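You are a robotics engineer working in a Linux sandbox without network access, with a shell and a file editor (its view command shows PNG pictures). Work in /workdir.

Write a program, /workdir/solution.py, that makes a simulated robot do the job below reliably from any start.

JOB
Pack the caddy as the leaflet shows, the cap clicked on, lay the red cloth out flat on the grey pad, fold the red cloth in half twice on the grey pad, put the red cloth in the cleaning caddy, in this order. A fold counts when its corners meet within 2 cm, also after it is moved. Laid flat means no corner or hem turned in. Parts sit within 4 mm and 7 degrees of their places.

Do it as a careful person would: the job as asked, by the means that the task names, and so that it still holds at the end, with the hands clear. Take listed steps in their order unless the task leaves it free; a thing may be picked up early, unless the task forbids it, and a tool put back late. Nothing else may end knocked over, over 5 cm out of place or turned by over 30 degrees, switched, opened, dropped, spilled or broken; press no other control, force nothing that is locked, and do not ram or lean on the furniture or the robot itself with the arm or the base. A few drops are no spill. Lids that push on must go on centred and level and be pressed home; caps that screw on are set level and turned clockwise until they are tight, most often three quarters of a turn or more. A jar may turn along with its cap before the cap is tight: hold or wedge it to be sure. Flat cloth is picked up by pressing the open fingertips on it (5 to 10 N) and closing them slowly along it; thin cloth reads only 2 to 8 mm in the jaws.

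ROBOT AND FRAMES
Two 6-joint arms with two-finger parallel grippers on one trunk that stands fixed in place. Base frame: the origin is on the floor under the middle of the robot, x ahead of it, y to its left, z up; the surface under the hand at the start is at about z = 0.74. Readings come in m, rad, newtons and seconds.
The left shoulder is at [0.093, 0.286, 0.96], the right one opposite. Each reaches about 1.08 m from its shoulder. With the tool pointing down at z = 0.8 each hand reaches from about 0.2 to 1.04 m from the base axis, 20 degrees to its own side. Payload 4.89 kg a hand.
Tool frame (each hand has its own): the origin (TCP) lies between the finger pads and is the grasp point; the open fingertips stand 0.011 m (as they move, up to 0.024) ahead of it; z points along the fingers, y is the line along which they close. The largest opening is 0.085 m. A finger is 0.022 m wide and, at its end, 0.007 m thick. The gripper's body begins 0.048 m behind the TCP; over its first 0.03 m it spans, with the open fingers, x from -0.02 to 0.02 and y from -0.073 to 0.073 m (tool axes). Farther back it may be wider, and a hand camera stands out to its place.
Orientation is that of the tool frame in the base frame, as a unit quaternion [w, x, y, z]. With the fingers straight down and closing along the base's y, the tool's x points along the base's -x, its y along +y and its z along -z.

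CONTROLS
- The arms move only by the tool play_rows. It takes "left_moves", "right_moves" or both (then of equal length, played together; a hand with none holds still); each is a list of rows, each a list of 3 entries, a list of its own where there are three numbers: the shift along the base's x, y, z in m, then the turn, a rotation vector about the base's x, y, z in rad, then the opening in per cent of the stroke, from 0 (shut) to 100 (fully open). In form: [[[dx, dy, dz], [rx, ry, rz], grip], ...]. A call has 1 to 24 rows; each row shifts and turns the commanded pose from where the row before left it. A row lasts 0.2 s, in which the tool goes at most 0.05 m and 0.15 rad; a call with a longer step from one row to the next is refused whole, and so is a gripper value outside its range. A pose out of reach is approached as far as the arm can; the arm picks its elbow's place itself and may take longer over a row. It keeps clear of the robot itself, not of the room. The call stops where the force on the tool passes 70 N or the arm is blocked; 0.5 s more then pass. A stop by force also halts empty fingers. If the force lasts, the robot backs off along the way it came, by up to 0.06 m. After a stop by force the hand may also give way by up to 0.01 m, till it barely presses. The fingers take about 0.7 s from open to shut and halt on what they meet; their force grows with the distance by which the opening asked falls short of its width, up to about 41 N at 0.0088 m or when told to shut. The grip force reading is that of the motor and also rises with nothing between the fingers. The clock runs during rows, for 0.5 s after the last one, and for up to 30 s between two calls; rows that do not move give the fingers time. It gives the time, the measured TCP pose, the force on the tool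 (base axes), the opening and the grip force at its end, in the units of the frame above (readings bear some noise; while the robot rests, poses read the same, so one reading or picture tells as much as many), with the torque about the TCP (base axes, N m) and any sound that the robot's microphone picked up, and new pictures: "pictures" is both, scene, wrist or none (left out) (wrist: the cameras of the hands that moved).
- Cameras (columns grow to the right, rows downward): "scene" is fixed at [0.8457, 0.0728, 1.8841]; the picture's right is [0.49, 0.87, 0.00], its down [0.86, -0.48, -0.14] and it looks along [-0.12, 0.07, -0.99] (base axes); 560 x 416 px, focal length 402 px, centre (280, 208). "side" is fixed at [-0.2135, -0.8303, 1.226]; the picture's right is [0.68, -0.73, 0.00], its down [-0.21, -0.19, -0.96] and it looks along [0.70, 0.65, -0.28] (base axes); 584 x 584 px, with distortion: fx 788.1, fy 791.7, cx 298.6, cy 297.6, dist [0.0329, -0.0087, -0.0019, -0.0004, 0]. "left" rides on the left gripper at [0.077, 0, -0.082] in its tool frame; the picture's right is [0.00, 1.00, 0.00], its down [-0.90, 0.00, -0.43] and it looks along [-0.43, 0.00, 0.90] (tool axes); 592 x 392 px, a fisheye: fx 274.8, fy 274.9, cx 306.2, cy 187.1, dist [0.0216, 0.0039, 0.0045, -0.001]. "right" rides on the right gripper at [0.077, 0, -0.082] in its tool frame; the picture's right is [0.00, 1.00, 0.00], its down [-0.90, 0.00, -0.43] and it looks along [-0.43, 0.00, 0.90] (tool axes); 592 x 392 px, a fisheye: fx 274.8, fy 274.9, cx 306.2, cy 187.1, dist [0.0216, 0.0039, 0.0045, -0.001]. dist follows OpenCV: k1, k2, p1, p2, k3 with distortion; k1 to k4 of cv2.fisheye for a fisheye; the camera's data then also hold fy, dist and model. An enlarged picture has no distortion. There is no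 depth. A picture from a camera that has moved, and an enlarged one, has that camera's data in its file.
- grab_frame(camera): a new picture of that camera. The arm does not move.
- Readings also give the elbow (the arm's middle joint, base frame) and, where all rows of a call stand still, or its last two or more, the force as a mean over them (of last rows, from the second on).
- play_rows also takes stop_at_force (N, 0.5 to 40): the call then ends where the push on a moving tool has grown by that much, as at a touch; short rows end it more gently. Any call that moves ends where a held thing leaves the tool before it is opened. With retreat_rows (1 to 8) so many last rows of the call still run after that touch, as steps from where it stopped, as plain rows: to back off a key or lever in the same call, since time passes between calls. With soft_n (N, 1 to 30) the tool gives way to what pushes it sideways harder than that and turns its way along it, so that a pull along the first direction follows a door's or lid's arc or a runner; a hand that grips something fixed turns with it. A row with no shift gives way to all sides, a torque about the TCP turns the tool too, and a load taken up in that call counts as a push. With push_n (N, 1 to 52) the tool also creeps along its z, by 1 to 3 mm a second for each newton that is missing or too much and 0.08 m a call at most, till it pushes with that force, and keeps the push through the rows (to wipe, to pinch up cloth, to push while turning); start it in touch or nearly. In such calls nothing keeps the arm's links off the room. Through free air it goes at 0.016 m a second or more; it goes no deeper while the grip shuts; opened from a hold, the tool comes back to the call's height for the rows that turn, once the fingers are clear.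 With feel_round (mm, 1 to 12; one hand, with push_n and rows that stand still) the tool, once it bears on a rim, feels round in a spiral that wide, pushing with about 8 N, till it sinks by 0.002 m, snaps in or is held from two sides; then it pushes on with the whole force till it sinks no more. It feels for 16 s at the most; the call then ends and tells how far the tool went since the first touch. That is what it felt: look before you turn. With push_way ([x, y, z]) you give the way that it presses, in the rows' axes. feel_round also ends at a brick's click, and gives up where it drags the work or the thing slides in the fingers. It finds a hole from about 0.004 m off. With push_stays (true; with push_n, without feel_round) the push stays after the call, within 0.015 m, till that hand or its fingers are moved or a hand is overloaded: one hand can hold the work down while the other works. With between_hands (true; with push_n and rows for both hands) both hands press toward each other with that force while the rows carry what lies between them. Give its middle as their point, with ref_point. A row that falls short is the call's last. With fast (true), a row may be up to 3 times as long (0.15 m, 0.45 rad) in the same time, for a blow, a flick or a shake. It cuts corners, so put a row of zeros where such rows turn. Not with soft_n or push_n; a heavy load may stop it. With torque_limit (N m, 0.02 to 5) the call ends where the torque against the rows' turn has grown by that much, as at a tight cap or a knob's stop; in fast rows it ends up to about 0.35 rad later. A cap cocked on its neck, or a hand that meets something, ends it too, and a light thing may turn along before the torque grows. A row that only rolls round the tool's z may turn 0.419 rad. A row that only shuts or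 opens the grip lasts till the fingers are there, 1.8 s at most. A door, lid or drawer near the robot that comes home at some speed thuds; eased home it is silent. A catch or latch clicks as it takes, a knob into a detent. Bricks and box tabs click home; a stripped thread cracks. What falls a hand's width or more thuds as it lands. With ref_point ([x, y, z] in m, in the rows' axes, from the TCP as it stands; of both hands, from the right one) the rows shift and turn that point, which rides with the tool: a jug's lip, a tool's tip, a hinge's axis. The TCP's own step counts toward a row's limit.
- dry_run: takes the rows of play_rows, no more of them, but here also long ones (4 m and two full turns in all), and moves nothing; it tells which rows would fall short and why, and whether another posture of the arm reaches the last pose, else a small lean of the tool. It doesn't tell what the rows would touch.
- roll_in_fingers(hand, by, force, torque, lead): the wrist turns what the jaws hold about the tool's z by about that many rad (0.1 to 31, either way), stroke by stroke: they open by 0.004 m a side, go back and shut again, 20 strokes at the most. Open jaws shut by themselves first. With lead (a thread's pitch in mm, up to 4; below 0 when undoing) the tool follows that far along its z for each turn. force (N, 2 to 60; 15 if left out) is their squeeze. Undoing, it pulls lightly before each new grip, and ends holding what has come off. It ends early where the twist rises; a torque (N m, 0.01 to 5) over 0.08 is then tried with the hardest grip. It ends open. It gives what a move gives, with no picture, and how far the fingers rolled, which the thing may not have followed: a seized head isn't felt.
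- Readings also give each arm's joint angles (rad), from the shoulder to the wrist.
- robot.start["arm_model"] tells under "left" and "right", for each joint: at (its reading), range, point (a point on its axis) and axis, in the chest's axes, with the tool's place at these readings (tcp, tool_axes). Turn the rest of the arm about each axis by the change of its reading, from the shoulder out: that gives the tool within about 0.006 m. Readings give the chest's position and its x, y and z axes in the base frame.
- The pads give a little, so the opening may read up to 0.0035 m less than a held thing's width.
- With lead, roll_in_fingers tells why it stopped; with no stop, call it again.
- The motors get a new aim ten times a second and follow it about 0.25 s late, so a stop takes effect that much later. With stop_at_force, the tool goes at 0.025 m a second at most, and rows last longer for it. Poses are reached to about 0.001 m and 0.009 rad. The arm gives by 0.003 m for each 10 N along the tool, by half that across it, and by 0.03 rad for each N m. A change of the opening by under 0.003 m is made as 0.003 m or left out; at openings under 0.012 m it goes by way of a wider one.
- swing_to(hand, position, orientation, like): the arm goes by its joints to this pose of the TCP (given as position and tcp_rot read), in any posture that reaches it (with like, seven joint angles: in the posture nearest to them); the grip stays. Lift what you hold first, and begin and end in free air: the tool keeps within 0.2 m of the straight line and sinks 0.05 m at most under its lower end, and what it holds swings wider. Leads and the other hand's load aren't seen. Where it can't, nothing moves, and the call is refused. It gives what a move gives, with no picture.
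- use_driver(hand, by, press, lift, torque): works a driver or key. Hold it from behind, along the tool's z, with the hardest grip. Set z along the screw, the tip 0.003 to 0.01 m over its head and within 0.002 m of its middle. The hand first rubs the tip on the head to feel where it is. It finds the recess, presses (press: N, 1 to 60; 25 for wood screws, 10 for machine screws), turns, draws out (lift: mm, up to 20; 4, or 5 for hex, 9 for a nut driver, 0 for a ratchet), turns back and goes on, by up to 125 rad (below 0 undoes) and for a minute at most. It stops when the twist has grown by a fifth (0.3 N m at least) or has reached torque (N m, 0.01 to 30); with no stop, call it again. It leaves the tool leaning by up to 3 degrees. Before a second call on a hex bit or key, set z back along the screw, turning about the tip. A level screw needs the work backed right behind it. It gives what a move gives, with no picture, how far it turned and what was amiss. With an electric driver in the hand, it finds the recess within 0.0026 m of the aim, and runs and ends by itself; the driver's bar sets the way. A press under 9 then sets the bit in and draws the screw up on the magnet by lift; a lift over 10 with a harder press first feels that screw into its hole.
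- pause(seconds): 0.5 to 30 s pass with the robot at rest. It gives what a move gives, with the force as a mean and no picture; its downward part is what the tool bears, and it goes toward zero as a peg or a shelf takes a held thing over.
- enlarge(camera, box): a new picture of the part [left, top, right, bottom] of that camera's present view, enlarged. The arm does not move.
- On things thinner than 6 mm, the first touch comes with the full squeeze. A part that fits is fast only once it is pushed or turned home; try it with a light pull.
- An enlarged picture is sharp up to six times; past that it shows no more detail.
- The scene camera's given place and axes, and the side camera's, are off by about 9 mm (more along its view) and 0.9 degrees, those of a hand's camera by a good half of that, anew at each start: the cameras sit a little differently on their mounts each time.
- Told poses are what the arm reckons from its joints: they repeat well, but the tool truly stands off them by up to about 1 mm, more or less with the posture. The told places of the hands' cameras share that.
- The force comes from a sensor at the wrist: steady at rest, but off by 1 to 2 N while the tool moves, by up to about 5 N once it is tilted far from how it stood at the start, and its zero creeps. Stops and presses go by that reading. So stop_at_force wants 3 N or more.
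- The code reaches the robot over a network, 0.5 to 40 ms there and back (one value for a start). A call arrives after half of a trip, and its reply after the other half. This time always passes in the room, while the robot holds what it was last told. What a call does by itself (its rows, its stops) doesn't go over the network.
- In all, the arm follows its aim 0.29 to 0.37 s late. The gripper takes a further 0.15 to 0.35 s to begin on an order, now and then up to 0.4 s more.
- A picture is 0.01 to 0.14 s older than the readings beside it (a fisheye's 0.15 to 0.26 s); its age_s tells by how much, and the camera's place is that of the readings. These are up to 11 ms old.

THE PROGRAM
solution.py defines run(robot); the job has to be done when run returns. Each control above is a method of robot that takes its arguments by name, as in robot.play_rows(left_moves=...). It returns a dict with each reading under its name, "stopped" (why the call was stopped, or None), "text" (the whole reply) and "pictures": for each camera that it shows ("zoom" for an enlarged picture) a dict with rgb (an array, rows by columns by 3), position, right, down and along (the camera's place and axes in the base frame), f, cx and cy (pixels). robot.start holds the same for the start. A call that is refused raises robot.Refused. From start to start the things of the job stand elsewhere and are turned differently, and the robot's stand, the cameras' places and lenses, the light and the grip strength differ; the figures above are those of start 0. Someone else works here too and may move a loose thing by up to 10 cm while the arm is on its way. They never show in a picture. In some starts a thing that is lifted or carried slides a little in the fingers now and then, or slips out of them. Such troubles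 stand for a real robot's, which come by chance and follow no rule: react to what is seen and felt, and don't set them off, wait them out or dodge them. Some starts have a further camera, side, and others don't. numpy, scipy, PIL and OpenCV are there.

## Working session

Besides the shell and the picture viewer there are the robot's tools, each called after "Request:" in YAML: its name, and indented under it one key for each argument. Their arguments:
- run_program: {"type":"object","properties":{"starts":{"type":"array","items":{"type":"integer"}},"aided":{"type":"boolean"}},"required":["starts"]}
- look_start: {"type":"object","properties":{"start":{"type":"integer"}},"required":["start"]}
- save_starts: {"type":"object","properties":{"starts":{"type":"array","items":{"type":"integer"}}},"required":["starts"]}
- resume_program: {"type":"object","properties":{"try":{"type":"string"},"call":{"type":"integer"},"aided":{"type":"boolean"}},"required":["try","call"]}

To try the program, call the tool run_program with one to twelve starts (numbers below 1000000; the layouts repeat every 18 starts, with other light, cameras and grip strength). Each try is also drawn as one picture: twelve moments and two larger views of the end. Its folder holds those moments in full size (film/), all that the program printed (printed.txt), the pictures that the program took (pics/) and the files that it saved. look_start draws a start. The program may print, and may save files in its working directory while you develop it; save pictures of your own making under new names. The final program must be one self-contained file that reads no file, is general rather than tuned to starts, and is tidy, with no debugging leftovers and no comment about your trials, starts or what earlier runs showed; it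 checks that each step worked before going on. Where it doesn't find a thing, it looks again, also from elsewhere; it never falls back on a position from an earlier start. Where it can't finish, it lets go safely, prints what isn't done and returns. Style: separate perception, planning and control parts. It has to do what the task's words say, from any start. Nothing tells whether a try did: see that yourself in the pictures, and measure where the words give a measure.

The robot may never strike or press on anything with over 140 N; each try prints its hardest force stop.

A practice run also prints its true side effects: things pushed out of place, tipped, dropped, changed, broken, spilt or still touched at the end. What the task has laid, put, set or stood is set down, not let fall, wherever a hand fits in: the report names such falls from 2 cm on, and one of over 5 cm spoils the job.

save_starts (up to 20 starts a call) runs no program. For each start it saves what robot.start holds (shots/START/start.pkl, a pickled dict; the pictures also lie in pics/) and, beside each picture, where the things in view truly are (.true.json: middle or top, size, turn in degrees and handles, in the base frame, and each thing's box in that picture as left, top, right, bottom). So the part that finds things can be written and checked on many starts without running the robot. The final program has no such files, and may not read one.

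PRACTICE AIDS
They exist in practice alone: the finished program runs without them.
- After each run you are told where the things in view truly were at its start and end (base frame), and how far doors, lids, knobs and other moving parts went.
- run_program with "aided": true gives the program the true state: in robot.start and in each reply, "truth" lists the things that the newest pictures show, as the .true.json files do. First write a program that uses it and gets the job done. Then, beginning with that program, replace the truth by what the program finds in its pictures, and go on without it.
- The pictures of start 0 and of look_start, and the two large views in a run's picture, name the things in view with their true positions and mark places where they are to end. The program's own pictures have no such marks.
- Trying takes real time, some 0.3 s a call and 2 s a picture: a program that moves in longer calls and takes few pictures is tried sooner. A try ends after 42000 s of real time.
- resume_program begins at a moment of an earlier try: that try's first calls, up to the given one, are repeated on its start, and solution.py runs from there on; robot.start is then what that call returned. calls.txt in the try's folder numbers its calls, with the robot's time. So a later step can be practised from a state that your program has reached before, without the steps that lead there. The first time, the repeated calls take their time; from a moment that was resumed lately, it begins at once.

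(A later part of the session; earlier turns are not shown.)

```bash
cd /workdir/dev; cat src/72_survey.py src/55_room.py src/50_kin.py
```

```text
# ======================================================================================
# Control: looking
# ======================================================================================

FAIR_FIT, GOOD_FIT = 0.55, 0.68


class Survey:
    """Takes pictures, and keeps the room up to date with what they show."""

    def __init__(self, rig, room):
        self.rig, self.room = rig, room
        self.views = {part: [] for part in PARTS}
        self.cap_known = False

    def begin(self):
        """Finds the pad, and from its outline how each camera sits on its mount."""
        rig, room = self.rig, self.room
        rig.move(PARKING)
        for _ in range(3):
            scene = rig.look("scene")
            room.pad = Pad.spot(scene)
            if room.pad:
                break
        else:
            raise Trouble("the grey pad is not to be seen")
        seen, room.leaflet = room.pad, spot_leaflet(scene, room.pad)
        for _ in range(2):
            views = self.pad_views("left", 1.0) + self.pad_views("right", -1.0)
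            guess = next(filter(None, map(Pad.spot, views)), room.pad)
            room.pad, shares = calibrate(guess, views, 0.05, 0.01)
            log("calibrated", room.pad.p, np.round(shares, 2))  #D
            if np.median(shares) > 0.6:
                break
        room.pad = calibrate(self.touch_pad(), views, 0.005)[0]
        log("touched", room.pad.p)  #D
        rig.park()
        aim_camera(scene, seen.p, room.pad.p)
        calibrate(room.pad, [rig.zoom("scene", room.pad.p, 0.56)], 1e-5)
        room.outline = spot_table(scene, room.table)

    def touch_pad(self):
        """The pad's pose, with its height as the shut fingertips feel it."""
        rig, pad = self.rig, self.room.pad
        tool = Pose(pad.apply([-0.08, -0.06, finger_reach(0.0)]), tool_axes())
        rig.travel("right", tool.raised(0.04), 0.0)
        touched = (rig.move({"right": tool.raised(0.006)}, step=0.005, stop_at_force=4.0)
                   or rig.move({"right": tool.raised(-0.008)}, step=0.001, stop_at_force=3.0))
        height = rig.pose("right").p[2] - tool.p[2]
        rig.move({"right": tool.raised(0.04)})
        return pad.raised(height) if touched and abs(height) < 0.006 else pad

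    def pad_views(self, hand, side):
        rig, views = self.rig, []
        rig.park(other_hand(hand))
        for yaws, leans in (((0.0,), (0.45,)), ((-1.5 * side, -1.2 * side), (-0.2, 0.0, 0.2)),
                            ((0.0,), (-0.1, 0.1)), ((1.5 * side, 1.2 * side), (-0.2, 0.0, 0.2)),
                            ((2.6 * side, 2.2 * side), (-0.5, -0.7))):
            pose = plan_look(rig.arms[hand], rig.cameras[hand].mount, self.room.pad.p, 0.38,
                             self.room, yaws, leans)
            if pose:
                rig.travel(hand, pose)
                views.append(rig.look(hand))
        return views

    def screened(self, view, without=None):
        return view.behind(self.room.boxes(without, cloth=False))

    def overview(self):
        """Finds the caddy, the leaflet, the loose parts and the cloth with the scene camera."""
        rig, room = self.rig, self.room
        rig.park()
        scene = rig.look("scene")
        room.leaflet = spot_leaflet(scene, room.pad)
        rough = Caddy.spot(scene, room.table) or room.caddy
        if rough is None:
            raise Trouble("the caddy is not to be seen")
        room.caddy = rough
        zooms = [rig.zoom("scene", rough.raised(Caddy.HEIGHT).p, 0.42)]
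        room.caddy = Caddy.refine(rough, [zooms[0].behind(room.part_boxes())], 0.01)[0]
        earlier, room.loose = room.loose, {}
        for part in (BOTTLE, ERASER, BRUSH, CAP):
            if part in room.packed:
                continue
            hints = [scene.on_level(middle, room.table + 0.02)
                     for middle in colour_blobs(self.screened(scene), part.key, room.outline)[:3]]
            for hint in ([earlier[part].p] if part in earlier else []) + hints:
                view = next((z for z in zooms if z.frames(hint, 75)), None)
                if view is None:
                    view = rig.zoom("scene", hint, 0.42)
                    zooms.append(view)
                if self.spot(part, view, FAIR_FIT):
                    break
        room.heap = spot_heap(scene.behind(room.part_boxes()), room.table, room.outline)
        told(self)  #D

    def cloth(self):
        """Finds the caddy and the cloth, and takes the cloth's shape from an enlarged view."""
        rig, room = self.rig, self.room
        for _ in range(3):
            self.overview()
            if room.heap:
                middle = at_height(room.heap.pose.p, room.level_at(room.heap.pose.p) + 0.002)
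                size = max(2 * np.linalg.norm(room.heap.half[:2]) + 0.06, 0.3)
                sheet = Sheet(rig.zoom("scene", middle, size).behind(room.part_boxes() + [room.leaflet]),
                              middle, size + 0.04)
                if sheet.area:
                    return sheet
        raise Trouble("the cloth is not to be seen")

    def spot(self, part, view, least):
        view = self.screened(view, part)
        pose, score = spot_part(part, view, self.room.outline, self.room.level_at)
        log("  spot", part.name, view.camera.name, round(score, 2), pose and pose.p)  #D
        if score > least:
            self.room.loose[part], self.views[part] = pose, [view]
            self.cap_known &= part is not CAP
        return score > least

    def peer(self, hand, point, distance, **choices):
        """Takes the hand's camera to where it looks at the point; tells whether it could."""
        rig = self.rig
        pose = plan_look(rig.arms[hand], rig.cameras[hand].mount, point, distance, self.room, **choices)
        if pose:
            rig.park(other_hand(hand))
            rig.travel(hand, pose, STROKE)
        return pose is not None

    def find(self, part):
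        """Looks for a part with the scene camera, then with the hands' cameras all over the table."""
        rig, room = self.rig, self.room
        self.overview()
        seat = room.seat(part)
        if part not in room.loose or np.linalg.norm((room.loose[part].p - seat.p)[:2]) < 0.03:
            self.check_seat(part)
        for y, x in itertools.product((0.3, 0.0, -0.3, 0.55, -0.55), (-0.08, 0.16)):
            hand, point = HANDS[y < 0], room.pad.apply([x, y, 0.0])
            if part not in room.loose and self.peer(hand, point, 0.4):
                self.spot(part, rig.zoom(hand, point, 0.42), GOOD_FIT)
        if part not in room.loose:
            raise Trouble("the %s is not to be seen" % part.name)

    def close_up(self, hand, part, pose):
        return self.screened(self.rig.zoom(hand, pose.p, 1.1 * part.size.max() + 0.05), part)

    def check_loose(self, hand, part):
        """Takes a close look at a loose part, and finds it anew if it has been moved."""
        room = self.room
        view = self.close_up(hand, part, room.loose[part])
        pose, score = refine_part(part, room.loose[part], [view])
        unmoved = np.linalg.norm(pose.p - room.loose[part].p) < 0.004
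        log("  check", part.name, round(score, 2), off(self.rig, part, pose))  #D
        if score > GOOD_FIT:
            self.views[part] = self.views[part][-2:] + [view] if unmoved else [view]
            room.loose[part] = refine_part(part, pose, self.views[part], reaches=(0.004, 0.003))[0]
            log("  joint", len(self.views[part]), off(self.rig, part, room.loose[part]))  #D
            return room.loose[part]
        propped, score = refine_part(part, pose, self.views[part][-2:] + [view],
                                     (0.01, 0.01, 0.01, 0.2, 0.2, 0.2), (0.015, 0.008, 0.004, 0.002))
        log("  propped", round(score, 2), off(self.rig, part, propped))  #D
        if not self.spot(part, self.rig.zoom(hand, pose.p, 0.4), max(score - 0.05, FAIR_FIT)):
            if score < GOOD_FIT:
                del room.loose[part]
                raise Trouble("the %s is not where it was seen" % part.name)
            room.loose[part], self.views[part] = propped, self.views[part] + [view]
        return room.loose[part]

    def check_cap(self):
        """Looks at an end of the loose cap, to tell its open end from its top."""
        rig, room = self.rig, self.room
        cap = room.loose[CAP]
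        for hand in sorted(HANDS, key=lambda h: np.linalg.norm(cap.p - rig.arms[h].base)):
            endwise = wrap(bearing(cap.R[:, 2]) - rig.arms[hand].outward(cap.p), math.pi)
            choices = {} if abs(cap.R[2, 2]) > 0.7 else dict(
                yaws=endwise + np.array([0.0, 0.5, -0.5, 0.8, -0.8]), leans=(0.35, 0.6))
            if self.peer(hand, cap.p, 0.22, **choices):
                cap = self.check_loose(hand, CAP)
                view = self.views[CAP][-1]
                seen = refine_part(CAP, cap, [view], reaches=(0.003, 0.0015))[0]
                facing = cap.R[:, 2] @ unit(view.pose.p - cap.p)
                log("  hollow", round(hollowness(view, seen), 2), round(facing, 2))  #D
                if abs(facing) > 0.3:
                    if (hollowness(view, seen) > 0.2) == (facing > 0):
                        room.loose[CAP] = Pose(cap.p, cap.R * [1, -1, -1])
                    self.cap_known = True
                    return

    def check_caddy(self, hand, point):
        """Takes a close look at the caddy round a point; returns how far that point has moved."""
        rig, room = self.rig, self.room
        part, held = rig.loads[hand] or (None, None)
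        screens = room.part_boxes(part) + (part.boxes(rig.pose(hand) @ held) if part else [])
        before = room.caddy
        pose, share = Caddy.refine(before, [rig.zoom(hand, point, 0.3).behind(screens)])
        log("  caddy", round(share, 2), caddy_off(rig, pose))  #D
        if share < FAIR_FIT:
            wide = rig.look(hand).behind(screens)
            guesses = [before, Caddy.spot(rig.look("scene"), room.table), Caddy.spot(wide, room.table)]
            pose, share = max((Caddy.refine(guess, [wide], 0.02) for guess in guesses if guess),
                              key=lambda fit: fit[1])
            log("  caddy anew", round(share, 2), caddy_off(rig, pose))  #D
            if share < 0.4:
                raise Trouble("the caddy is not where it was seen")
        room.caddy = pose
        return np.linalg.norm((pose @ before.inverse()).apply(point) - point)

    def check_seat(self, part):
        """Looks at a part's place; a part that is seen there counts as loose at that pose."""
        room = self.room
        elsewhere, room.loose[part] = room.loose.get(part), room.seat(part).raised(0.01)
        reached = self.peer("right", room.seat(part).p, 0.24, leans=np.arange(0.2, 0.9, 0.1))
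        del room.loose[part]
        if not reached:
            raise Trouble("the caddy is out of reach")
        self.check_caddy("right", room.seat(part).p)
        seat = room.seat(part)
        view = self.close_up("right", part, seat)
        fits = [refine_part(part, seat.raised(height), [view], (0.001, 0.001, 0.004, 0.03, 0.03, 0.05),
                            (0.006, 0.004, 0.002)) for height in (0.0, 0.01, 0.02)]
        pose, score = max(fits, key=lambda fit: fit[1] - 4.0 * abs(fit[0].p[2] - seat.p[2]))
        log("  seated", part.name, [round(f[1], 2) for f in fits], (pose.p - seat.p) * 1000, round(part.offset(pose, seat)[1], 3), off(self.rig, part, pose))  #D
        if score > 0.45:
            room.loose[part], self.views[part] = pose, []
        elif elsewhere:
            room.loose[part] = elsewhere
SLIDE = 0.03


class Room:
    """What stands where, as far as it is known."""

    SEATS = {part: Pose(socket + UP * (middle - Caddy.SOCKET_DEPTH), turn(UP * math.pi / 2))
             for part, socket, middle in ((BOTTLE, Caddy.ROUND_SOCKET, 0.063),
                                          (CAP, Caddy.ROUND_SOCKET, 0.116),
                                          (ERASER, Caddy.WIDE_SOCKET, 0.0425),
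                                          (BRUSH, Caddy.SMALL_SOCKET, 0.0675))}

    def __init__(self):
        self.pad = self.caddy = self.leaflet = self.heap = self.outline = None
        self.loose = {}
        self.packed = set()

    @property
    def table(self):
        return self.pad.p[2] - Pad.THICKNESS

    def seat(self, part):
        return self.caddy @ self.SEATS[part]

    def level_at(self, points):
        """Height of the table, the pad or the caddy under the points."""
        level = np.where((np.abs(self.pad.inverse().apply(points)[..., :2]) < Pad.SIDE / 2).all(-1),
                         self.pad.p[2], self.table)
        if self.caddy is None:
            return level
        local = self.caddy.inverse().apply(points)[..., :2]
        floor = np.where(local[..., 0] > Caddy.SIZE[0] / 2 - Caddy.BLOCK, Caddy.HEIGHT, Caddy.FLOOR)
        return np.where((np.abs(local) < np.array(Caddy.SIZE) / 2).all(-1), self.table + floor, level)

    def part_boxes(self, without=None):
        poses = {**self.loose, **{part: self.seat(part) for part in self.packed}}
        return [box for part, pose in poses.items() if part is not without
                for box in part.boxes(pose)]

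    def boxes(self, without=None, cloth=True):
        """All that stands up from the table."""
        return (self.part_boxes(without) + ([] if self.caddy is None else Caddy.boxes(self.caddy))
                + [box for box in (self.leaflet, self.heap if cloth else None) if box is not None])


def glide(arm, a, b):
    """Close poses from a to b, along which the wrist stays inside its range."""
    tilt = np.cross(a.R[:, 2], b.R[:, 2])
    tilt = unit(tilt) * math.atan2(np.linalg.norm(tilt), a.R[:, 2] @ b.R[:, 2])
    first, last = arm.roll(a), arm.roll(b)

    def between(count):
        return [arm.rolled(a.p + t * (b.p - a.p), turn(t * tilt) @ a.R[:, 2], first + t * (last - first))
                for t in np.arange(count + 1) / count]

    rough = between(8)
    swing = max(np.linalg.norm(turn_between(p.R, q.R)) for p, q in zip(rough, rough[1:])) * 8
    return between(max(1, math.ceil(np.linalg.norm(b.p - a.p) / 0.038), math.ceil(swing / 0.125)))[1:]


def plan_route(arm, start, goal, gap, room, other_arm, load=None):
    """A path from start to goal that keeps clear and low; load is (part, its pose in the tool)."""
    boxes = Boxes(room.boxes(without=load and load[0]))

    def clearance(pose):
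        balls = arm.balls(pose, gap)
        if load:
            balls = np.vstack([balls, load[0].balls_at((pose @ load[1]).raised(-SLIDE / 2))])
        return min(boxes.gap(balls), (balls[:, 2] - balls[:, 3]).min() - room.pad.p[2],
                   ball_gap(balls, other_arm) - 0.01)

    def lifted(pose, height):
        return arm.drawn_in(Pose(at_height(pose.p, height), pose.R))

    def least_height(pose, margin):
        return next((z for z in np.arange(pose.p[2], 1.3, 0.015)
                     if clearance(lifted(pose, z)) > margin), np.inf)

    def route(track, margin):
        """The track, raised over what is in its way."""
        needs = [min(margin, at_start + 0.25 * np.linalg.norm(q.p - start.p),
                     at_goal + 0.25 * np.linalg.norm(q.p - goal.p)) for q in track]
        heights = np.array([least_height(q, need) for q, need in zip(track, needs)])
        if not np.isfinite(heights).all():
            return None
        bumps = np.where(heights > [q.p[2] for q in track], heights, 0.0)
        apart = np.abs(np.subtract.outer(*[np.arange(len(track))] * 2))
        heights = np.maximum(heights, (bumps - 0.025 * np.maximum(apart - 1, 0)).max(1))
        path = [start] + [lifted(q, z) for q, z in zip(track, heights)] + [goal]
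        needs = [at_start] + needs + [at_goal]
        for a, b, need in zip(path, path[1:], np.minimum(needs[:-1], needs[1:])):
            if not arm.reaches(b, 0.003) or clearance(a.toward(b, 0.5)) < min(need, 0.012) - 0.002:
                return None
        return [b for a, b in zip(path, path[1:])
                if np.linalg.norm(b.p - a.p) + np.abs(b.R - a.R).max() > 1e-4] or [goal]

    at_start, at_goal = clearance(start) - 0.002, clearance(goal) - 0.002
    direct = [start] + glide(arm, start, goal)
    hubs = [arm.drawn_in(direct[len(direct) // 2], inward) for inward in (0.12, 0.25)]
    tracks = [direct] + [[start] + glide(arm, start, hub) + glide(arm, hub, goal) for hub in hubs]
    for margin in (0.028, 0.012):
        routes = []
        for track in tracks:
            routes += filter(None, [route(track, margin)])
            if routes and not load:
                break
        if routes:
            return min(routes, key=lambda r: sum(q.p[2] - room.table for q in r))
    raise Trouble("no free way for the hand")


def plan_look(arm, mount, target, distance, room, yaws=(0.0, 0.6, -0.6, 1.2, -1.2), leans=None):
    """A pose from which the hand's camera looks at the target from this far; None if there is none."""
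    boxes = Boxes(room.boxes())
    for lean in np.arange(-0.2, 0.9, 0.1) if leans is None else leans:
        for yaw in yaws:
            R = tool_axes(arm.outward(target) + yaw, lean)
            pose = Pose(target - R @ (distance * mount.R[:, 2] + mount.p), R)
            if arm.reaches(pose, 0.02) and boxes.gap(arm.balls(pose, STROKE)) > 0.035:
                return pose
    return None
# ======================================================================================
# Planning: what the arms reach and what they would touch
# ======================================================================================

def finger_reach(gap):
    """How far the fingertips stand ahead of the TCP at this opening."""
    return 0.024 - 0.013 * (min(gap, STROKE) / STROKE) ** 2.4


@functools.lru_cache(maxsize=64)
def hand_balls(gap):
    """Balls (x, y, z, radius) that fill the gripper and its camera, in tool axes."""
    tip, side = finger_reach(gap), gap / 2
    balls = [(0.0, 0.0, z, 0.041) for z in (-0.095, -0.13, -0.17, -0.21, -0.25)]
    balls += [(0.084, 0.0, -0.095, 0.024), (0.055, 0.0, -0.11, 0.014), (-0.04, 0.0, -0.085, 0.02),
              (0.0, 0.0, -0.068, 0.022)]
    for y in (1, -1):
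        for x in (0.006, -0.006):
            balls += [(x, y * (side + 0.004), tip - back, 0.005) for back in (0.005, 0.014)]
        balls += [(0.0, y * (side + 0.007), tip - 0.03, 0.012),
                  (0.0, y * (side + 0.014), tip - 0.05, 0.017),
                  (0.0, y * (0.034 + side * 0.5), -0.055, 0.02),
                  (0.0, y * 0.048, -0.08, 0.022)]
    return np.array(balls)


def placed_balls(tool, gap):
    balls = hand_balls(round(gap, 3))
    return np.column_stack([tool.apply(balls[:, :3]), balls[:, 3]])


def ball_gap(a, b):
    """The least free distance between two sets of balls."""
    if not len(a) or not len(b):
        return 1.0
    return float((cdist(a[:, :3], b[:, :3]) - a[:, 3:] - b[:, 3]).min())


class ArmModel:
    """Closed-form posture of one arm for a tool pose, with the elbow up."""

    def __init__(self, model, chest):
        point, axis = np.array(model["point"]), np.array(model["axis"])
        across = unit(axis[1])
        in_plane = np.eye(3) - np.outer(across, across)
        self.base = chest + point[0]
        self.offset = (point[5] - point[0]) @ across
        self.upper = np.linalg.norm(in_plane @ (point[3] - point[1]))
        self.fore = np.linalg.norm(in_plane @ (point[4] - point[3]))
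        self.link = abs((point[6] - point[5]) @ unit(axis[5]))
        self.hand = abs((np.array(model["tcp"]) - point[5]) @ unit(axis[6]))
        self.roll_limit = model["range"][6][1]

    def wrist(self, pose):
        """The wrist's place, its link's direction, the axis across the arm, the forearm's end."""
        ax, ay, az = pose.R[:, 2]
        wrist = pose.p - self.hand * pose.R[:, 2] - self.base
        radius = max(math.hypot(wrist[0], wrist[1]), abs(self.offset) + 1e-3)
        swing = bearing(wrist) - math.asin(self.offset / radius)
        cx, cy = -math.sin(swing), math.cos(swing)
        link = np.array([-az * cy, az * cx, ax * cy - ay * cx])
        across = np.array([cx, cy, 0.0])
        return wrist, link, across, wrist - self.link * unit(link) - self.offset * across

    def posture(self, pose):
        """Spare length of the arm (m), roll of the wrist, its bend off the singular pose."""
        _, link, _, joint = self.wrist(pose)
        roll = math.atan2(link @ pose.R[:, 1], -link @ pose.R[:, 0])
        return self.upper + self.fore - np.linalg.norm(joint), roll, np.linalg.norm(link)

    def roll(self, pose):
        return self.posture(pose)[1]

    def reaches(self, pose, spare=0.012):
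        left, roll, bend = self.posture(pose)
        return spare < left < 0.55 and abs(roll) < self.roll_limit - 0.05 and bend > 0.35

    def balls(self, pose, gap):
        """Balls that fill the hand, the wrist and the arm."""
        wrist, link, across, joint = self.wrist(pose)
        link = unit(link)
        span = min(np.linalg.norm(joint), self.upper + self.fore - 1e-6)
        along = (span ** 2 + self.upper ** 2 - self.fore ** 2) / (2 * span)
        elbow = unit(joint) * along + np.cross(unit(joint), across) * math.sqrt(
            max(self.upper ** 2 - along ** 2, 0.0))
        inward = self.offset * across
        bend = wrist - self.link * link
        links = ((wrist, bend - 0.02 * link, 0.042, 4), (bend, joint - 0.15 * inward, 0.042, 5),
                 (joint, elbow, 0.045, 9), (elbow, elbow + inward * 1.1, 0.062, 4),
                 (elbow + inward, inward, 0.06, 7))
        parts = [np.column_stack([np.linspace(a, b, n) + self.base, np.full(n, r)])
                 for a, b, r, n in links]
        return np.vstack([placed_balls(pose, gap)] + parts)

    def rolled(self, point, along, roll):
        """The pose at this point, with the fingers along this direction and the wrist at this roll."""
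        link = unit(self.wrist(Pose(point, np.column_stack([along] * 3)))[1])
        x = -math.cos(roll) * link - math.sin(roll) * np.cross(along, link)
        return Pose(point, np.column_stack([x, np.cross(along, x), along]))

    def drawn_in(self, pose, least=0.0):
        """The pose, shifted toward the arm's base by that much or as far as it takes to reach it."""
        spare, roll, _ = self.posture(pose)
        if spare > 0.006 and not least:
            return pose
        inward = unit(at_height(self.base - pose.p, 0.0))
        for shift in np.arange(least, 0.5, 0.01):
            near = self.rolled(pose.p + shift * inward, pose.R[:, 2], roll)
            if self.posture(near)[0] > 0.006:
                break
        return near

    def outward(self, point):
        """The heading in which the hand points when the arm stretches to this point."""
        away = np.asarray(point)[:2] - self.base[:2]
        return bearing(away) - 0.5 * math.asin(self.offset / np.linalg.norm(away))

    def easy_pose(self, point, yaw=None, least=0.0, spare=0.02):
        """The most upright pose at this point that the arm reaches."""
        yaw = self.outward(point) if yaw is None else yaw
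        for lean in np.arange(least, 1.45, 0.03):
            pose = Pose(point, tool_axes(yaw, lean))
            if self.reaches(pose, spare):
                return pose
        return None
```

Request:
resume_program:
  try: "013_start13"
  call: 192
  aided: true

```text
start 13: the program ran to its end; ended at 467 s after 80 calls; force stops 0; side effects: none; picture: runs/014_start13/film.png
truly, at the start (base frame, m): mister bottle middle [0.846, 0.19, 0.803], turned -123.0 degrees; felt eraser middle [0.95, 0.264, 0.782], turned 72.0 degrees; dusting brush middle [0.652, 0.276, 0.748], turned 16.0 degrees; mister cap middle [0.962, 0.385, 0.756], turned 24.0 degrees; red cloth middle [0.777, 0.235, 0.761], its own corners [[0.769, 0.342, 0.743], [0.82, 0.262, 0.749], [0.714, 0.131, 0.745], [0.745, 0.286, 0.745]], 23% lying open; grey pad top [0.78, -0.035, 0.744], turned -90.0 degrees; cleaning caddy top [0.739, -0.345, 0.746], turned -90.0 degrees; cleaning caddy middle [0.77, -0.345, 0.761], turned -90.0 degrees
truly, at the end (base frame, m): mister bottle middle [0.885, -0.28, 0.811], turned -61.0 degrees; felt eraser middle [0.884, -0.352, 0.79], turned -90.0 degrees; dusting brush middle [0.883, -0.421, 0.816], turned 90.0 degrees; mister cap middle [0.885, -0.28, 0.864], turned 45.0 degrees; red cloth middle [0.849, 0.042, 0.749], its own corners [[0.781, 0.204, 0.741], [0.786, 0.101, 0.749], [0.868, -0.115, 0.745], [0.739, -0.05, 0.745]], 54% lying open; grey pad top [0.78, -0.035, 0.744], turned -90.0 degrees; cleaning caddy top [0.747, -0.347, 0.746], turned -90.0 degrees
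```

```bash
cd /workdir; cat runs/014_start13/log.txt | cut -c1-330; ls runs/014_start13; cd dev; python3 mont.py v/a.png 4 450 ../runs/014_start13/sheet*.png; ls v | head; cat mont.py
```

```text
    t308.8 15  r [ 0.6993 -0.096   0.8081] gap 0.0 gf 25 F [ 0.5 -0.7 -0.6]  
    t310.9 7 {'stop_at_force': 4.0} r [ 0.7016 -0.0955  0.7739] gap 0.0 gf 25 F [ 0.1 -0.4 -0.1]  
    t313.4 15 {'stop_at_force': 3.0} r [ 0.7008 -0.0953  0.7684] gap 0.0 gf 25 F [ 0.2 -0.1 -0.1] STOP stopped in row 10 (right hand): the force on the tool changed by as much as was asked; the commanded pose now lies on the row's li 
    t314.3 1  r [ 0.7005 -0.0958  0.8078] gap 0.0 gf 25 F [-0.3 -0.6 -0.9]  
pad [ 0.781  -0.0359  0.7444]
    t318.0 15  r [ 0.4497 -0.4992  1.0487] gap 0.0 gf 25 F [ 0.2 -0.8 -0.5]  
overview caddy  heap (array([0.7653, 0.2134, 0.7704]), array([0.1113, 0.0533, 0.03  ]))
SHEET 1  area 0.231 true 0.23 [[0.769, 0.342, 0.743], [0.82, 0.262, 0.749], [0.714, 0.131, 0.745], [0.745, 0.286, 0.745]] chosen [([0.823, 0.33, 0.742], 0.36), ([0.746, 0.097, 0.742], 0.75)] real 488
    t324.3 13  l [0.8182 0.3244 0.8173] gap 30.5 gf 0 F [-0.2  0.6  1.2]  
    t329.0 19  r [0.7464 0.1032 0.8174] gap 30.0 gf 0 F [ 0.2 -0.2 -0.3]  
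    t331.7 10 {'stop_at_force': 5.0} l [0.8184 0.3244 0.7706] gap 30.5 gf 0 F [-0.5 -0.3  3.2] r [0.7465 0.1036 0.7706] gap 30.0 gf 0 F [-0.2 -0.7  1.4]  
    t333.1 4 {'push_n': 7.0} l [0.8181 0.3247 0.7694] gap 30.5 gf 1 F [-1.3 -0.4  7. ] r [0.7466 0.1041 0.7698] gap 30.0 gf 1 F [-0.7 -0.7  6.7]  
    t334.6 1  l [0.8179 0.3244 0.7691] gap 1.2 gf 31 F [-1.3  0.2  4.8] r [0.7469 0.1049 0.7707] gap 1.9 gf 31 F [0.2 0.8 7.9]  
    t336.6 2  l [0.8188 0.3241 0.7888] gap 1.2 gf 31 F [-0.6  1.1  0.4] r [0.7458 0.1034 0.787 ] gap 1.9 gf 31 F [ 0.1 -0.4 -1. ]  
  PINCHED l gap 1.2 gf 31 corner0 in tool [36.  6. 24.] r gap 1.9 gf 31 corner2 in tool [33.  4. 15.] lean [0.0, 0.0]
    t342.6 21  l [0.5748 0.075  1.0989] gap 0.7 gf 31 F [-0.3  0.6  0.4] r [ 0.5744 -0.1387  1.0984] gap 1.7 gf 30 F [ 0.1 -0.6 -0.4]  
    t349.3 43 {'stop_at_force': 3.0} l [0.575  0.1745 1.0982] gap 0.0 gf 25 F [0.2 0.5 1. ] r [ 0.574  -0.1552  1.098 ] gap 1.7 gf 31 F [-0.3 -0.4 -0.9] STOP stopped in row 24 (left hand): the force on the tool changed by as much as was asked; the commanded pose now lies on the row's lin 
  HUNG span 0.328 l gap 0.0 gf 25 corner2 in tool [-269. -247.   20.] r gap 1.7 gf 31 corner2 in tool [ 16. -35.  19.] [array([0.2, 0.5, 1. ]), array([-0.3, -0.4, -0.9])]
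    t354.1 20  l [0.87   0.1551 0.7724] gap 0.0 gf 25 F [0.  1.3 0.8] r [ 0.8685 -0.1728  0.773 ] gap 1.7 gf 31 F [-0.3 -0.5  0. ]  
    t355.3 1  l [0.87   0.1552 0.7721] gap 16.1 gf 0 F [-0.8  1.5  1.1] r [ 0.8685 -0.1728  0.7728] gap 15.6 gf 0 F [ 0.3 -0.5 -0.1]  
    t356.8 4  l [0.8922 0.1761 0.7724] gap 16.1 gf 0 F [-0.7  1.   1.1] r [ 0.8906 -0.1937  0.773 ] gap 15.6 gf 0 F [-0.2  0.  -0.7]  
    t357.9 2  l [0.8916 0.1763 0.8328] gap 16.1 gf 0 F [-0.3  0.6 -0.1] r [ 0.89   -0.1939  0.8317] gap 15.6 gf 0 F [ 0.2 -1.  -0.3]  
    t362.2 18  r [ 0.4502 -0.4992  1.0492] gap 15.6 gf 0 F [ 0.2 -0.4  0. ]  
    t366.2 16  l [0.4491 0.4992 1.05  ] gap 16.1 gf 0 F [-0.4  0.9  1.2]  
overview caddy  heap (array([ 0.7158, -0.1902,  0.7704]), array([0.0712, 0.1478, 0.03  ]))
SHEET 3  area 0.453 true 0.38 [[0.564, -0.117, 0.67], [0.656, -0.151, 0.746], [0.86, -0.192, 0.745], [0.655, -0.244, 0.777]] chosen [([0.879, -0.173, 0.746], 0.28), ([0.584, -0.055, 0.746], 0.19)] real 764
    t372.2 16  r [ 0.8736 -0.1767  0.8199] gap 29.5 gf 0 F [-0.5 -0.7 -0.6]  
    t376.5 17  l [ 0.5805 -0.0612  0.8208] gap 30.0 gf 0 F [-0.5  0.2  0.6]  
    t379.2 10 {'stop_at_force': 5.0} l [ 0.581  -0.0614  0.7751] gap 30.0 gf 0 F [0.1 0.1 0.7] r [ 0.875  -0.1778  0.774 ] gap 29.5 gf 0 F [ 0.  -1.1  0.7]  
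    t380.7 4 {'push_n': 7.0} l [ 0.5808 -0.0611  0.7687] gap 30.0 gf 0 F [-0.8  0.8  1.4] r [ 0.8756 -0.1774  0.7698] gap 30.0 gf 2 F [-1.8 -0.8  7.5]  
    t382.1 1  l [ 0.5806 -0.061   0.7689] gap 0.0 gf 25 F [-0.7  0.8  1.4] r [ 0.8761 -0.1775  0.7703] gap 0.0 gf 24 F [-0.9 -1.7  8.5]  
    t383.4 3  l [ 0.5811 -0.0612  0.7945] gap 0.0 gf 25 F [-1.   0.6  0.2] r [ 0.8722 -0.177   0.7914] gap 0.0 gf 24 F [-0.2 -0.5 -0.2]  
  PINCHED l gap 0.0 gf 25 corner0 in tool [-17. -55.  90.] r gap 0.0 gf 24 corner2 in tool [ -7. -10.  22.] lean [0.0, 0.0]
    t389.4 21  l [0.575  0.0988 1.0985] gap 0.0 gf 25 F [-0.2  0.5  1.2] r [ 0.5742 -0.1611  1.0984] gap 0.0 gf 25 F [ 0.2 -1.4 -0.2]  
    t396.0 33 {'stop_at_force': 3.0} l [0.5753 0.2148 1.0986] gap 0.0 gf 25 F [-0.7  0.4  1. ] r [ 0.5741 -0.1675  1.0982] gap 0.0 gf 24 F [-0.6 -0.6  0.2]  
    t398.4 33 {'stop_at_force': 3.0} l [0.5758 0.2579 1.0987] gap 0.0 gf 25 F [-1.7  0.2 -0.2] r [ 0.5747 -0.171   1.0983] gap 0.0 gf 24 F [-0.3 -0.6 -0.1]  
  HUNG span 0.427 l gap 0.0 gf 25 corner1 in tool [-350. -224.  329.] r gap 0.0 gf 24 corner3 in tool [ 15. 119. 297.] [array([-1.7,  0.2, -0.2]), array([-0.3, -0.6, -0.1])]
    t403.2 20  l [0.8695 0.2536 0.7724] gap 0.0 gf 25 F [-0.5  0.6  0.6] r [ 0.8675 -0.1728  0.7725] gap 0.0 gf 24 F [-0.3 -1.2 -0.2]  
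    t404.7 1  l [0.8694 0.2537 0.772 ] gap 16.1 gf 0 F [-1.   0.7  0.4] r [ 0.8675 -0.1729  0.7728] gap 16.1 gf 0 F [-0.3 -1.4  0.1]  
    t406.2 4  l [0.893  0.275  0.7728] gap 16.1 gf 0 F [-1.2 -0.1  1. ] r [ 0.8909 -0.1928  0.7725] gap 16.1 gf 0 F [-0.7 -0.7 -0.4]  
    t407.2 2  l [0.8921 0.2763 0.8325] gap 16.1 gf 0 F [-0.7  0.6  0.6] r [ 0.8902 -0.1937  0.8324] gap 16.1 gf 0 F [-0.7 -0.5 -0.6]  
    t412.6 23  r [ 0.45   -0.4998  1.05  ] gap 16.1 gf 0 F [-0.1 -0.1 -0.4]  
    t416.3 15  l [0.4495 0.4993 1.0497] gap 16.1 gf 0 F [-0.3  0.3  1.2]  
overview caddy err [-0.5 -1.5  0.7] yaw -0.2/-90.0 heap (array([ 0.7305, -0.1889,  0.7704]), array([0.0782, 0.1719, 0.03  ]))
SHEET 5  area 0.522 true 0.42 [[0.571, -0.086, 0.738], [0.706, -0.148, 0.745], [0.907, -0.221, 0.745], [0.7, -0.24, 0.778]] chosen [([0.921, -0.233, 0.746], 0.38), ([0.63, -0.23, 0.746], 0.04)] real 910
    t423.9 18  r [ 0.9175 -0.2036  0.8214] gap 30.0 gf 0 F [ 0.1 -1.1 -0.8]  
    t429.0 21  l [ 0.6253 -0.2164  0.8206] gap 30.0 gf 0 F [-1.8  0.3  0. ]  
    t431.7 10 {'stop_at_force': 5.0} l [ 0.6277 -0.2159  0.7762] gap 30.0 gf 0 F [-2.4  1.   0. ] r [ 0.9178 -0.2041  0.7754] gap 30.0 gf 0 F [-0.2 -0.9 -0.8]  
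    t433.2 4 {'push_n': 7.0} l [ 0.6296 -0.217   0.7712] gap 30.0 gf 0 F [-3.2  0.8  1.8] r [ 0.9182 -0.2043  0.771 ] gap 30.0 gf 1 F [-0.9  0.1  7. ]  
    t434.7 1  l [ 0.6284 -0.217   0.7711] gap 1.9 gf 31 F [-5.4  2.1  1.9] r [ 0.9185 -0.2051  0.7718] gap 1.9 gf 31 F [-1.4 -1.6  8.7]  
    t435.9 3  l [ 0.6283 -0.216   0.7963] gap 1.9 gf 30 F [-1.9  0.3 -0.7] r [ 0.9174 -0.2034  0.7904] gap 1.7 gf 31 F [ 0.  -0.9 -0.8]  
  PINCHED l gap 1.9 gf 31 corner3 in tool [-53.  41.  23.] r gap 1.7 gf 31 corner2 in tool [19. -5. 19.] lean [0.48, 0.16]
    t441.9 21  l [0.5754 0.0989 1.0987] gap 1.9 gf 31 F [-0.9  0.2  0.6] r [ 0.5739 -0.1611  1.0986] gap 1.7 gf 31 F [ 0.4 -0.6 -0.7]  
    t446.3 33 {'stop_at_force': 3.0} l [0.5749 0.1536 1.0985] gap 1.9 gf 31 F [-0.2 -1.9  0.3] r [ 0.5737 -0.163   1.0988] gap 1.7 gf 31 F [ 0.   2.  -0.3] STOP stopped in row 14 (right hand): the force on the tool changed by as much as was asked; the commanded pose now lies on the row's li 
  HUNG span 0.314 l gap 1.9 gf 31 corner0 in tool [ 54. -30. 106.] r gap 1.7 gf 31 corner2 in tool [20.  0. 20.] [array([-0.2, -1.9,  0.3]), array([ 0. ,  2. , -0.3])]
    t451.1 20  l [0.8694 0.1411 0.7761] gap 1.9 gf 30 F [-3.  -0.6  9. ] r [ 0.8681 -0.1734  0.7736] gap 1.7 gf 31 F [-1.3  0.8  4.4]  
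    t453.3 1  l [0.869  0.1406 0.7773] gap 16.1 gf 0 F [-0.9  1.4  1.2] r [ 0.8678 -0.1736  0.7746] gap 15.6 gf 0 F [-0.1 -0.6  0. ]  
    t454.8 4  l [0.8927 0.1638 0.7688] gap 16.1 gf 0 F [-2.1  0.4  5. ] r [ 0.8908 -0.1931  0.7697] gap 15.6 gf 0 F [-0.7 -0.8 -0.4]  
    t455.9 2  l [0.8917 0.1646 0.8312] gap 16.1 gf 0 F [-0.8  0.3  0.5] r [ 0.8907 -0.1937  0.8327] gap 15.6 gf 0 F [-0.4 -1.7 -0.2]  
    t461.2 23  r [ 0.4505 -0.4997  1.0501] gap 15.6 gf 0 F [ 0.2 -0.5 -0.3]  
    t465.3 16  l [0.45   0.4995 1.05  ] gap 16.1 gf 0 F [-0.3  0.7  1.5]  
overview caddy err [-0.5 -1.1  0.5] yaw -0.7/-90.0 heap (array([0.8399, 0.0471, 0.7704]), array([0.1502, 0.0935, 0.03  ]))
SHEET 7  area 0.554 true 0.54 [[0.781, 0.204, 0.741], [0.786, 0.101, 0.749], [0.868, -0.115, 0.745], [0.739, -0.05, 0.745]] chosen [] real 1155
calls.txt
cp.pkl
film
film.png
log.txt
pics
printed.txt
sheet01.png
sheet02.png
sheet03.png
sheet04.png
sheet05.png
sheet06.png
sheet07.png
solution.py
import sys,cv2,numpy as np,glob
def mont(files,out,cols=3,w=560):
    ims=[]
    for f in files:
        im=cv2.imread(f) if isinstance(f,str) else f
        h=int(im.shape[0]*w/im.shape[1]); im=cv2.resize(im,(w,h),interpolation=cv2.INTER_AREA if w<im.shape[1] else cv2.INTER_CUBIC)
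        if isinstance(f,str): cv2.putText(im,f.split('/')[-1][:-4],(3,14),0,0.5,(0,255,255),1)
        ims.append(im)
    rows=[]
    for i in range(0,len(ims),cols):
        r=ims[i:i+cols]; H=max(x.shape[0] for x in r)
        r=[np.pad(x,((0,H-x.shape[0]),(0,0),(0,0))) for x in r]
        while len(r)<cols: r.append(np.zeros((H,w,3),np.uint8))
        rows.append(np.hstack(r))
    cv2.imwrite(out,np.vstack(rows))
if __name__=='__main__':
    mont(sys.argv[4:],sys.argv[1],int(sys.argv[2]),int(sys.argv[3]))ls: cannot access 'v': No such file or directory
```

```bash
cd /workdir; ls; python3 dev/mont.py v/a.png 4 450 runs/014_start13/sheet*.png
```

```text
dev
pics
runs
shots
solution.py
start0
v
```

View /workdir/v/a.png

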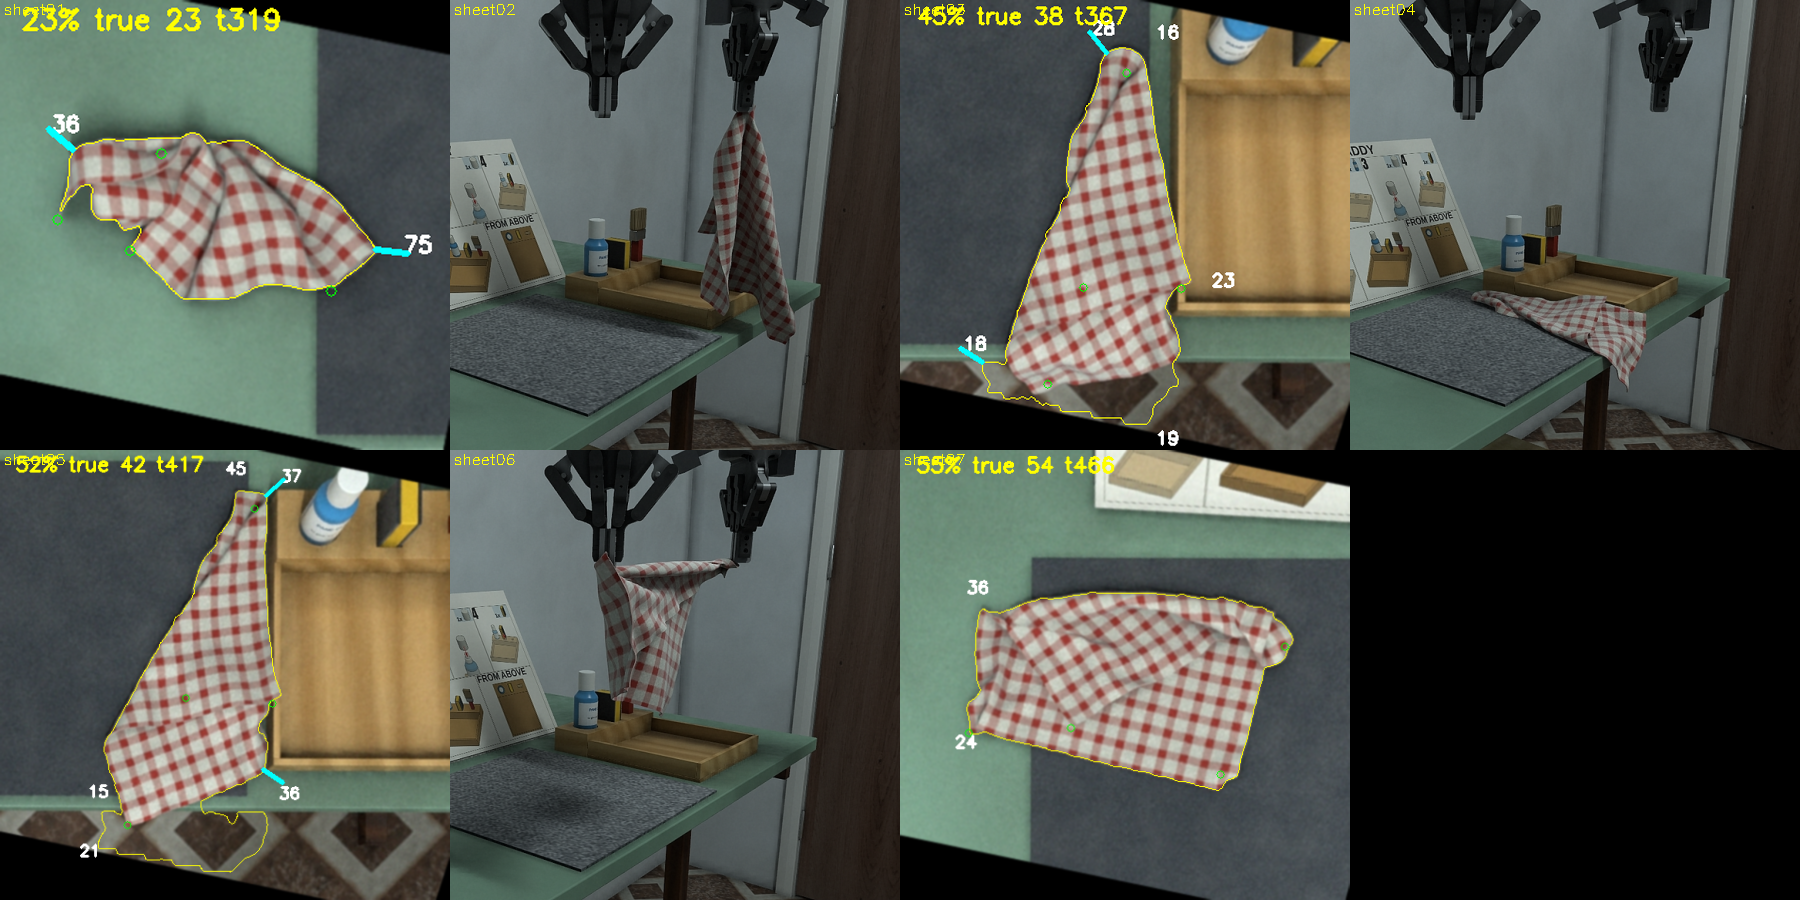

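```bash
cd /workdir; ls runs; ls dev; for d in runs/00[0-9]* runs/010* ; do n=$(ls $d/pics 2>/dev/null | wc -l); echo $d $n $(tail -1 $d/calls.txt | cut -c1-80); done; ls v | head -50
```

```text
002_start1
003_start1
004_start1
005_start0
005_start3
005_start4
005_start9
006_start0
007_start0
008_start1
008_start11
008_start18
008_start22
008_start35
008_start5
009_start0
009_start1
009_start2
009_start3
010_start0
010_start10
010_start11
010_start12
010_start13
010_start3
010_start4
010_start5
010_start6
010_start7
010_start8
010_start9
011_start13
012_start13
013_start12
013_start13
013_start3
013_start4
013_start8
013_start9
014_start13
b1.py
build.py
dbg.py
e1.py
e2.py
e3.py
e4.py
e5.py
e6.py
e7.py
e8.py
ed.py
lib.py
mk.py
mont.py
src
t
t_bot.py
t_cal.py
t_col.py
t_end.py
t_held.py
t_inhand.py
t_inhand2.py
t_meas.py
t_parts.py
t_plan.py
t_sheet.py
tools.py
x_cloth.py
runs/002_start1 26 9 1.8 s dry_run
runs/003_start1 36 16 3.9 s enlarge
runs/004_start1 52 37 36.6 s grab_frame
runs/005_start0 16 19 42.3 s enlarge
runs/005_start3 16 19 41.2 s enlarge
runs/005_start4 16 19 46.7 s enlarge
runs/005_start9 16 19 48.0 s enlarge
runs/006_start0 14 34 64.5 s enlarge
runs/007_start0 44 84 116.4 s grab_frame
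runs/008_start1 64 76 102.5 s play_rows
runs/008_start11 68 80 108.0 s play_rows
runs/008_start18 68 81 109.7 s play_rows
runs/008_start22 72 87 118.3 s play_rows
runs/008_start35 54 62 81.8 s play_rows
runs/008_start5 60 72 100.3 s play_rows
runs/009_start0 216 315 420.5 s play_rows
runs/009_start1 204 321 443.5 s play_rows
runs/009_start2 220 315 471.4 s play_rows
runs/009_start3 204 309 452.2 s play_rows
runs/010_start0 204 312 475.3 s play_rows
runs/010_start10 348 547 731.0 s play_rows
runs/010_start11 162 249 346.8 s play_rows
runs/010_start12 274 358 553.7 s play_rows
runs/010_start13 226 388 669.7 s grab_frame
runs/010_start3 368 591 856.7 s play_rows
runs/010_start4 360 620 891.5 s play_rows
runs/010_start5 214 336 505.2 s play_rows
runs/010_start6 362 583 841.7 s play_rows
runs/010_start7 210 323 489.9 s play_rows
runs/010_start8 448 890 1741.8 s play_rows
runs/010_start9 170 265 378.8 s grab_frame
a.png
m0.png
m1.png
m2.png
```

```bash
cd /workdir; cat runs/007_start0/calls.txt | tr '\n' ';' | cut -c1-2200; echo; cat runs/007_start0/log.txt | cut -c1-200 | tail -40; ls runs/007_start0/pics | grep png | tr '\n' ' '; cat dev/e4.py | head -120
```

```text
1 0.1 s enlarge;2 3.5 s play_rows;3 5.0 s play_rows;4 7.1 s play_rows;5 8.4 s play_rows;6 13.8 s play_rows;7 16.3 s play_rows;8 16.3 s enlarge;9 19.8 s play_rows;10 21.3 s play_rows;11 28.2 s play_rows;12 29.4 s play_rows;13 32.1 s play_rows;14 34.7 s play_rows;15 34.7 s enlarge;16 38.0 s play_rows;17 38.0 s grab_frame;18 39.5 s play_rows;19 40.7 s play_rows;20 40.7 s enlarge;21 43.0 s play_rows;22 44.5 s play_rows;23 50.2 s play_rows;24 51.4 s play_rows;25 54.1 s play_rows;26 55.6 s play_rows;27 55.6 s grab_frame;28 55.6 s enlarge;29 55.7 s grab_frame;30 60.2 s play_rows;31 60.2 s enlarge;32 61.7 s play_rows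;33 64.5 s play_rows;34 64.5 s enlarge;35 64.6 s grab_frame;36 67.7 s play_rows;37 71.1 s play_rows;38 72.4 s play_rows;39 72.4 s enlarge;40 73.7 s play_rows;41 73.7 s enlarge;42 75.2 s play_rows;43 75.2 s enlarge;44 76.5 s play_rows;45 77.7 s play_rows;46 78.8 s play_rows;47 78.8 s enlarge;48 78.8 s grab_frame;49 80.9 s play_rows;50 82.2 s play_rows;51 82.2 s enlarge;52 83.7 s play_rows;53 83.7 s enlarge;54 85.2 s play_rows;55 85.2 s enlarge;56 86.5 s play_rows;57 87.7 s play_rows;58 88.8 s play_rows;59 88.8 s enlarge;60 88.8 s grab_frame;61 92.1 s play_rows;62 93.4 s play_rows;63 93.4 s enlarge;64 99.1 s play_rows;65 99.1 s enlarge;66 100.6 s play_rows;67 100.6 s enlarge;68 101.8 s play_rows;69 103.1 s play_rows;70 104.2 s play_rows;71 104.2 s enlarge;72 104.2 s grab_frame;73 108.5 s play_rows;74 109.8 s play_rows;75 109.8 s enlarge;76 111.3 s play_rows;77 111.3 s enlarge;78 112.8 s play_rows;79 112.8 s enlarge;80 114.1 s play_rows;81 115.3 s play_rows;82 116.4 s play_rows;83 116.4 s enlarge;84 116.4 s grab_frame;

V1 press left t 72.4 p [0.8766 0.1489 0.7687] gap 0.0243 gf 0.8 F [ 1.  -0.2  9.3] stop  
V1 shut left t 73.7 p [0.8768 0.1486 0.7688] gap 0.0 gf 33.1 F [-1.5  0.7  9.7] stop  
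V1 up left t 75.2 p [0.8559 0.1398 0.8237] gap 0.0 gf 32.7 F [ 0.7  0.7 -1.1] stop  
V1 cloth [[0.652, 0.163, 0.767], [0.627, -0.102, 0.745], [0.799, -0.036, 0.749], [0.889, 0.153, 0.746]] open 0.74 top 0.781
V2 press left t 82.2 p [0.8845 0.1474 0.7684] gap 0.0303 gf 1.0 F [-0.5  1.   8.4] stop  
V2 shut left t 83.7 p [0.885  0.1467 0.7692] gap 0.0012 gf 40.9 F [-1.6 -0.1 10.2] stop  
V2 up left t 85.2 p [0.8633 0.1389 0.823 ] gap 0.0012 gf 40.8 F [0.2 0.5 0.1] stop  
V2 cloth [[0.661, 0.169, 0.767], [0.633, -0.095, 0.745], [0.799, -0.038, 0.749], [0.892, 0.158, 0.75]] open 0.74 top 0.78
V3 press left t 93.4 p [0.8845 0.1508 0.7692] gap 0.0165 gf 0.6 F [-0.7  0.6  6.9] stop  
V3 shut left t 99.1 p [0.8849 0.1504 0.769 ] gap 0.0009 gf 1.3 F [1.2 0.  7.4] stop  
V3 up left t 100.6 p [0.8633 0.1403 0.8264] gap 0.0009 gf 0.2 F [ 0.4  0.7 -0.2] stop  
V3 cloth [[0.664, 0.171, 0.767], [0.632, -0.094, 0.745], [0.799, -0.04, 0.746], [0.899, 0.161, 0.75]] open 0.74 top 0.78
V4 press left t 109.8 p [0.8913 0.1522 0.7685] gap 0.03 gf 0.9 F [-1.3  0.4  9.5] stop  
V4 shut left t 111.3 p [0.8907 0.1523 0.7692] gap 0.0 gf 32.5 F [-1.1  1.3  6.4] stop  
V4 up left t 112.8 p [0.8712 0.1434 0.8256] gap 0.0 gf 32.1 F [ 0.   0.4 -0.2] stop  
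V4 cloth [[0.675, 0.176, 0.767], [0.638, -0.086, 0.745], [0.802, -0.047, 0.745], [0.905, 0.16, 0.754]] open 0.75 top 0.779
175.6883680820465
046_zoom.png 047_scene.png 052_zoom.png 054_zoom.png 056_zoom.png 061_zoom.png 062_scene.png 065_zoom.png 067_zoom.png 070_zoom.png 074_zoom.png 075_scene.png 078_zoom.png 081_zoom.png 083_zoom.png 087_zoom.png 088_scene.png 092_zoom.png 094_zoom.png 096_zoom.png 101_zoom.png 102_scene.png S=(('left',1),('right',-1))
def run(robot):
    t0=time.time()
    rig=Rig(robot); rig.asked={'left':0,'right':0}
    pad=np.array([0.78,0.015,0.744]); px,py,pz=pad
    robot.start['pictures']=dict(robot.start.get('pictures',{}),scene=robot.grab_frame(camera='scene')['pictures']['scene'])
    rig.grip({'left':0.05})
    rig.move({'left':rig.pose('left').raised(0.1)})
    t=scene_shot(rig,pad,0.45,tag='laid')
    oc=np.array(t['own_corners']); d=unit(at_height(np.array(t['centre'])-oc[0],0))
    pinch(rig,{'left':(at_height(oc[0]+0.022*d,pz+0.002),bearing(d)+math.pi/2)},rows=1)
    D=0.22
    rig.move({h:[rig.pose(h).raised(0.05),rig.arms[h].easy_pose(np.array([px,py+s*D/2,1.08]),yaw=-s*0.5)] for h,s in S})
    rig.move({'left':rig.pose('left').shifted([0,0.05,0]),'right':rig.pose('right').shifted([0,-0.05,0])},stop_at_force=3,step=0.01)
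    state(rig,'left');state(rig,'right')
    L,R=rig.pose('left').p,rig.pose('right').p; D=np.linalg.norm((L-R)[:2])-0.006; log('D',D)
    zoom_at(rig,'right',R,0.1)
    rig.look('side')
    go(rig,{h:[[px+0.15,py+s*D/2,1.06],[px+0.08,py+s*D/2,0.93],[px-0.09,py+s*D/2,0.80],[px-0.135,py+s*D/2,0.772]] for h,s in S},yaws={'left':-0.5,'right':0.5})
    scene_shot(rig,pad,0.45,tag='down')
    rig.grip({'left':0.03,'right':0.03})
    rig.move({h:[rig.pose(h).raised(0.06),Pose([0.5,s*0.4,0.98],tool_axes())] for h,s in S})
    t=scene_shot(rig,pad,0.40,tag='laid')
    log(time.time()-t0)
```

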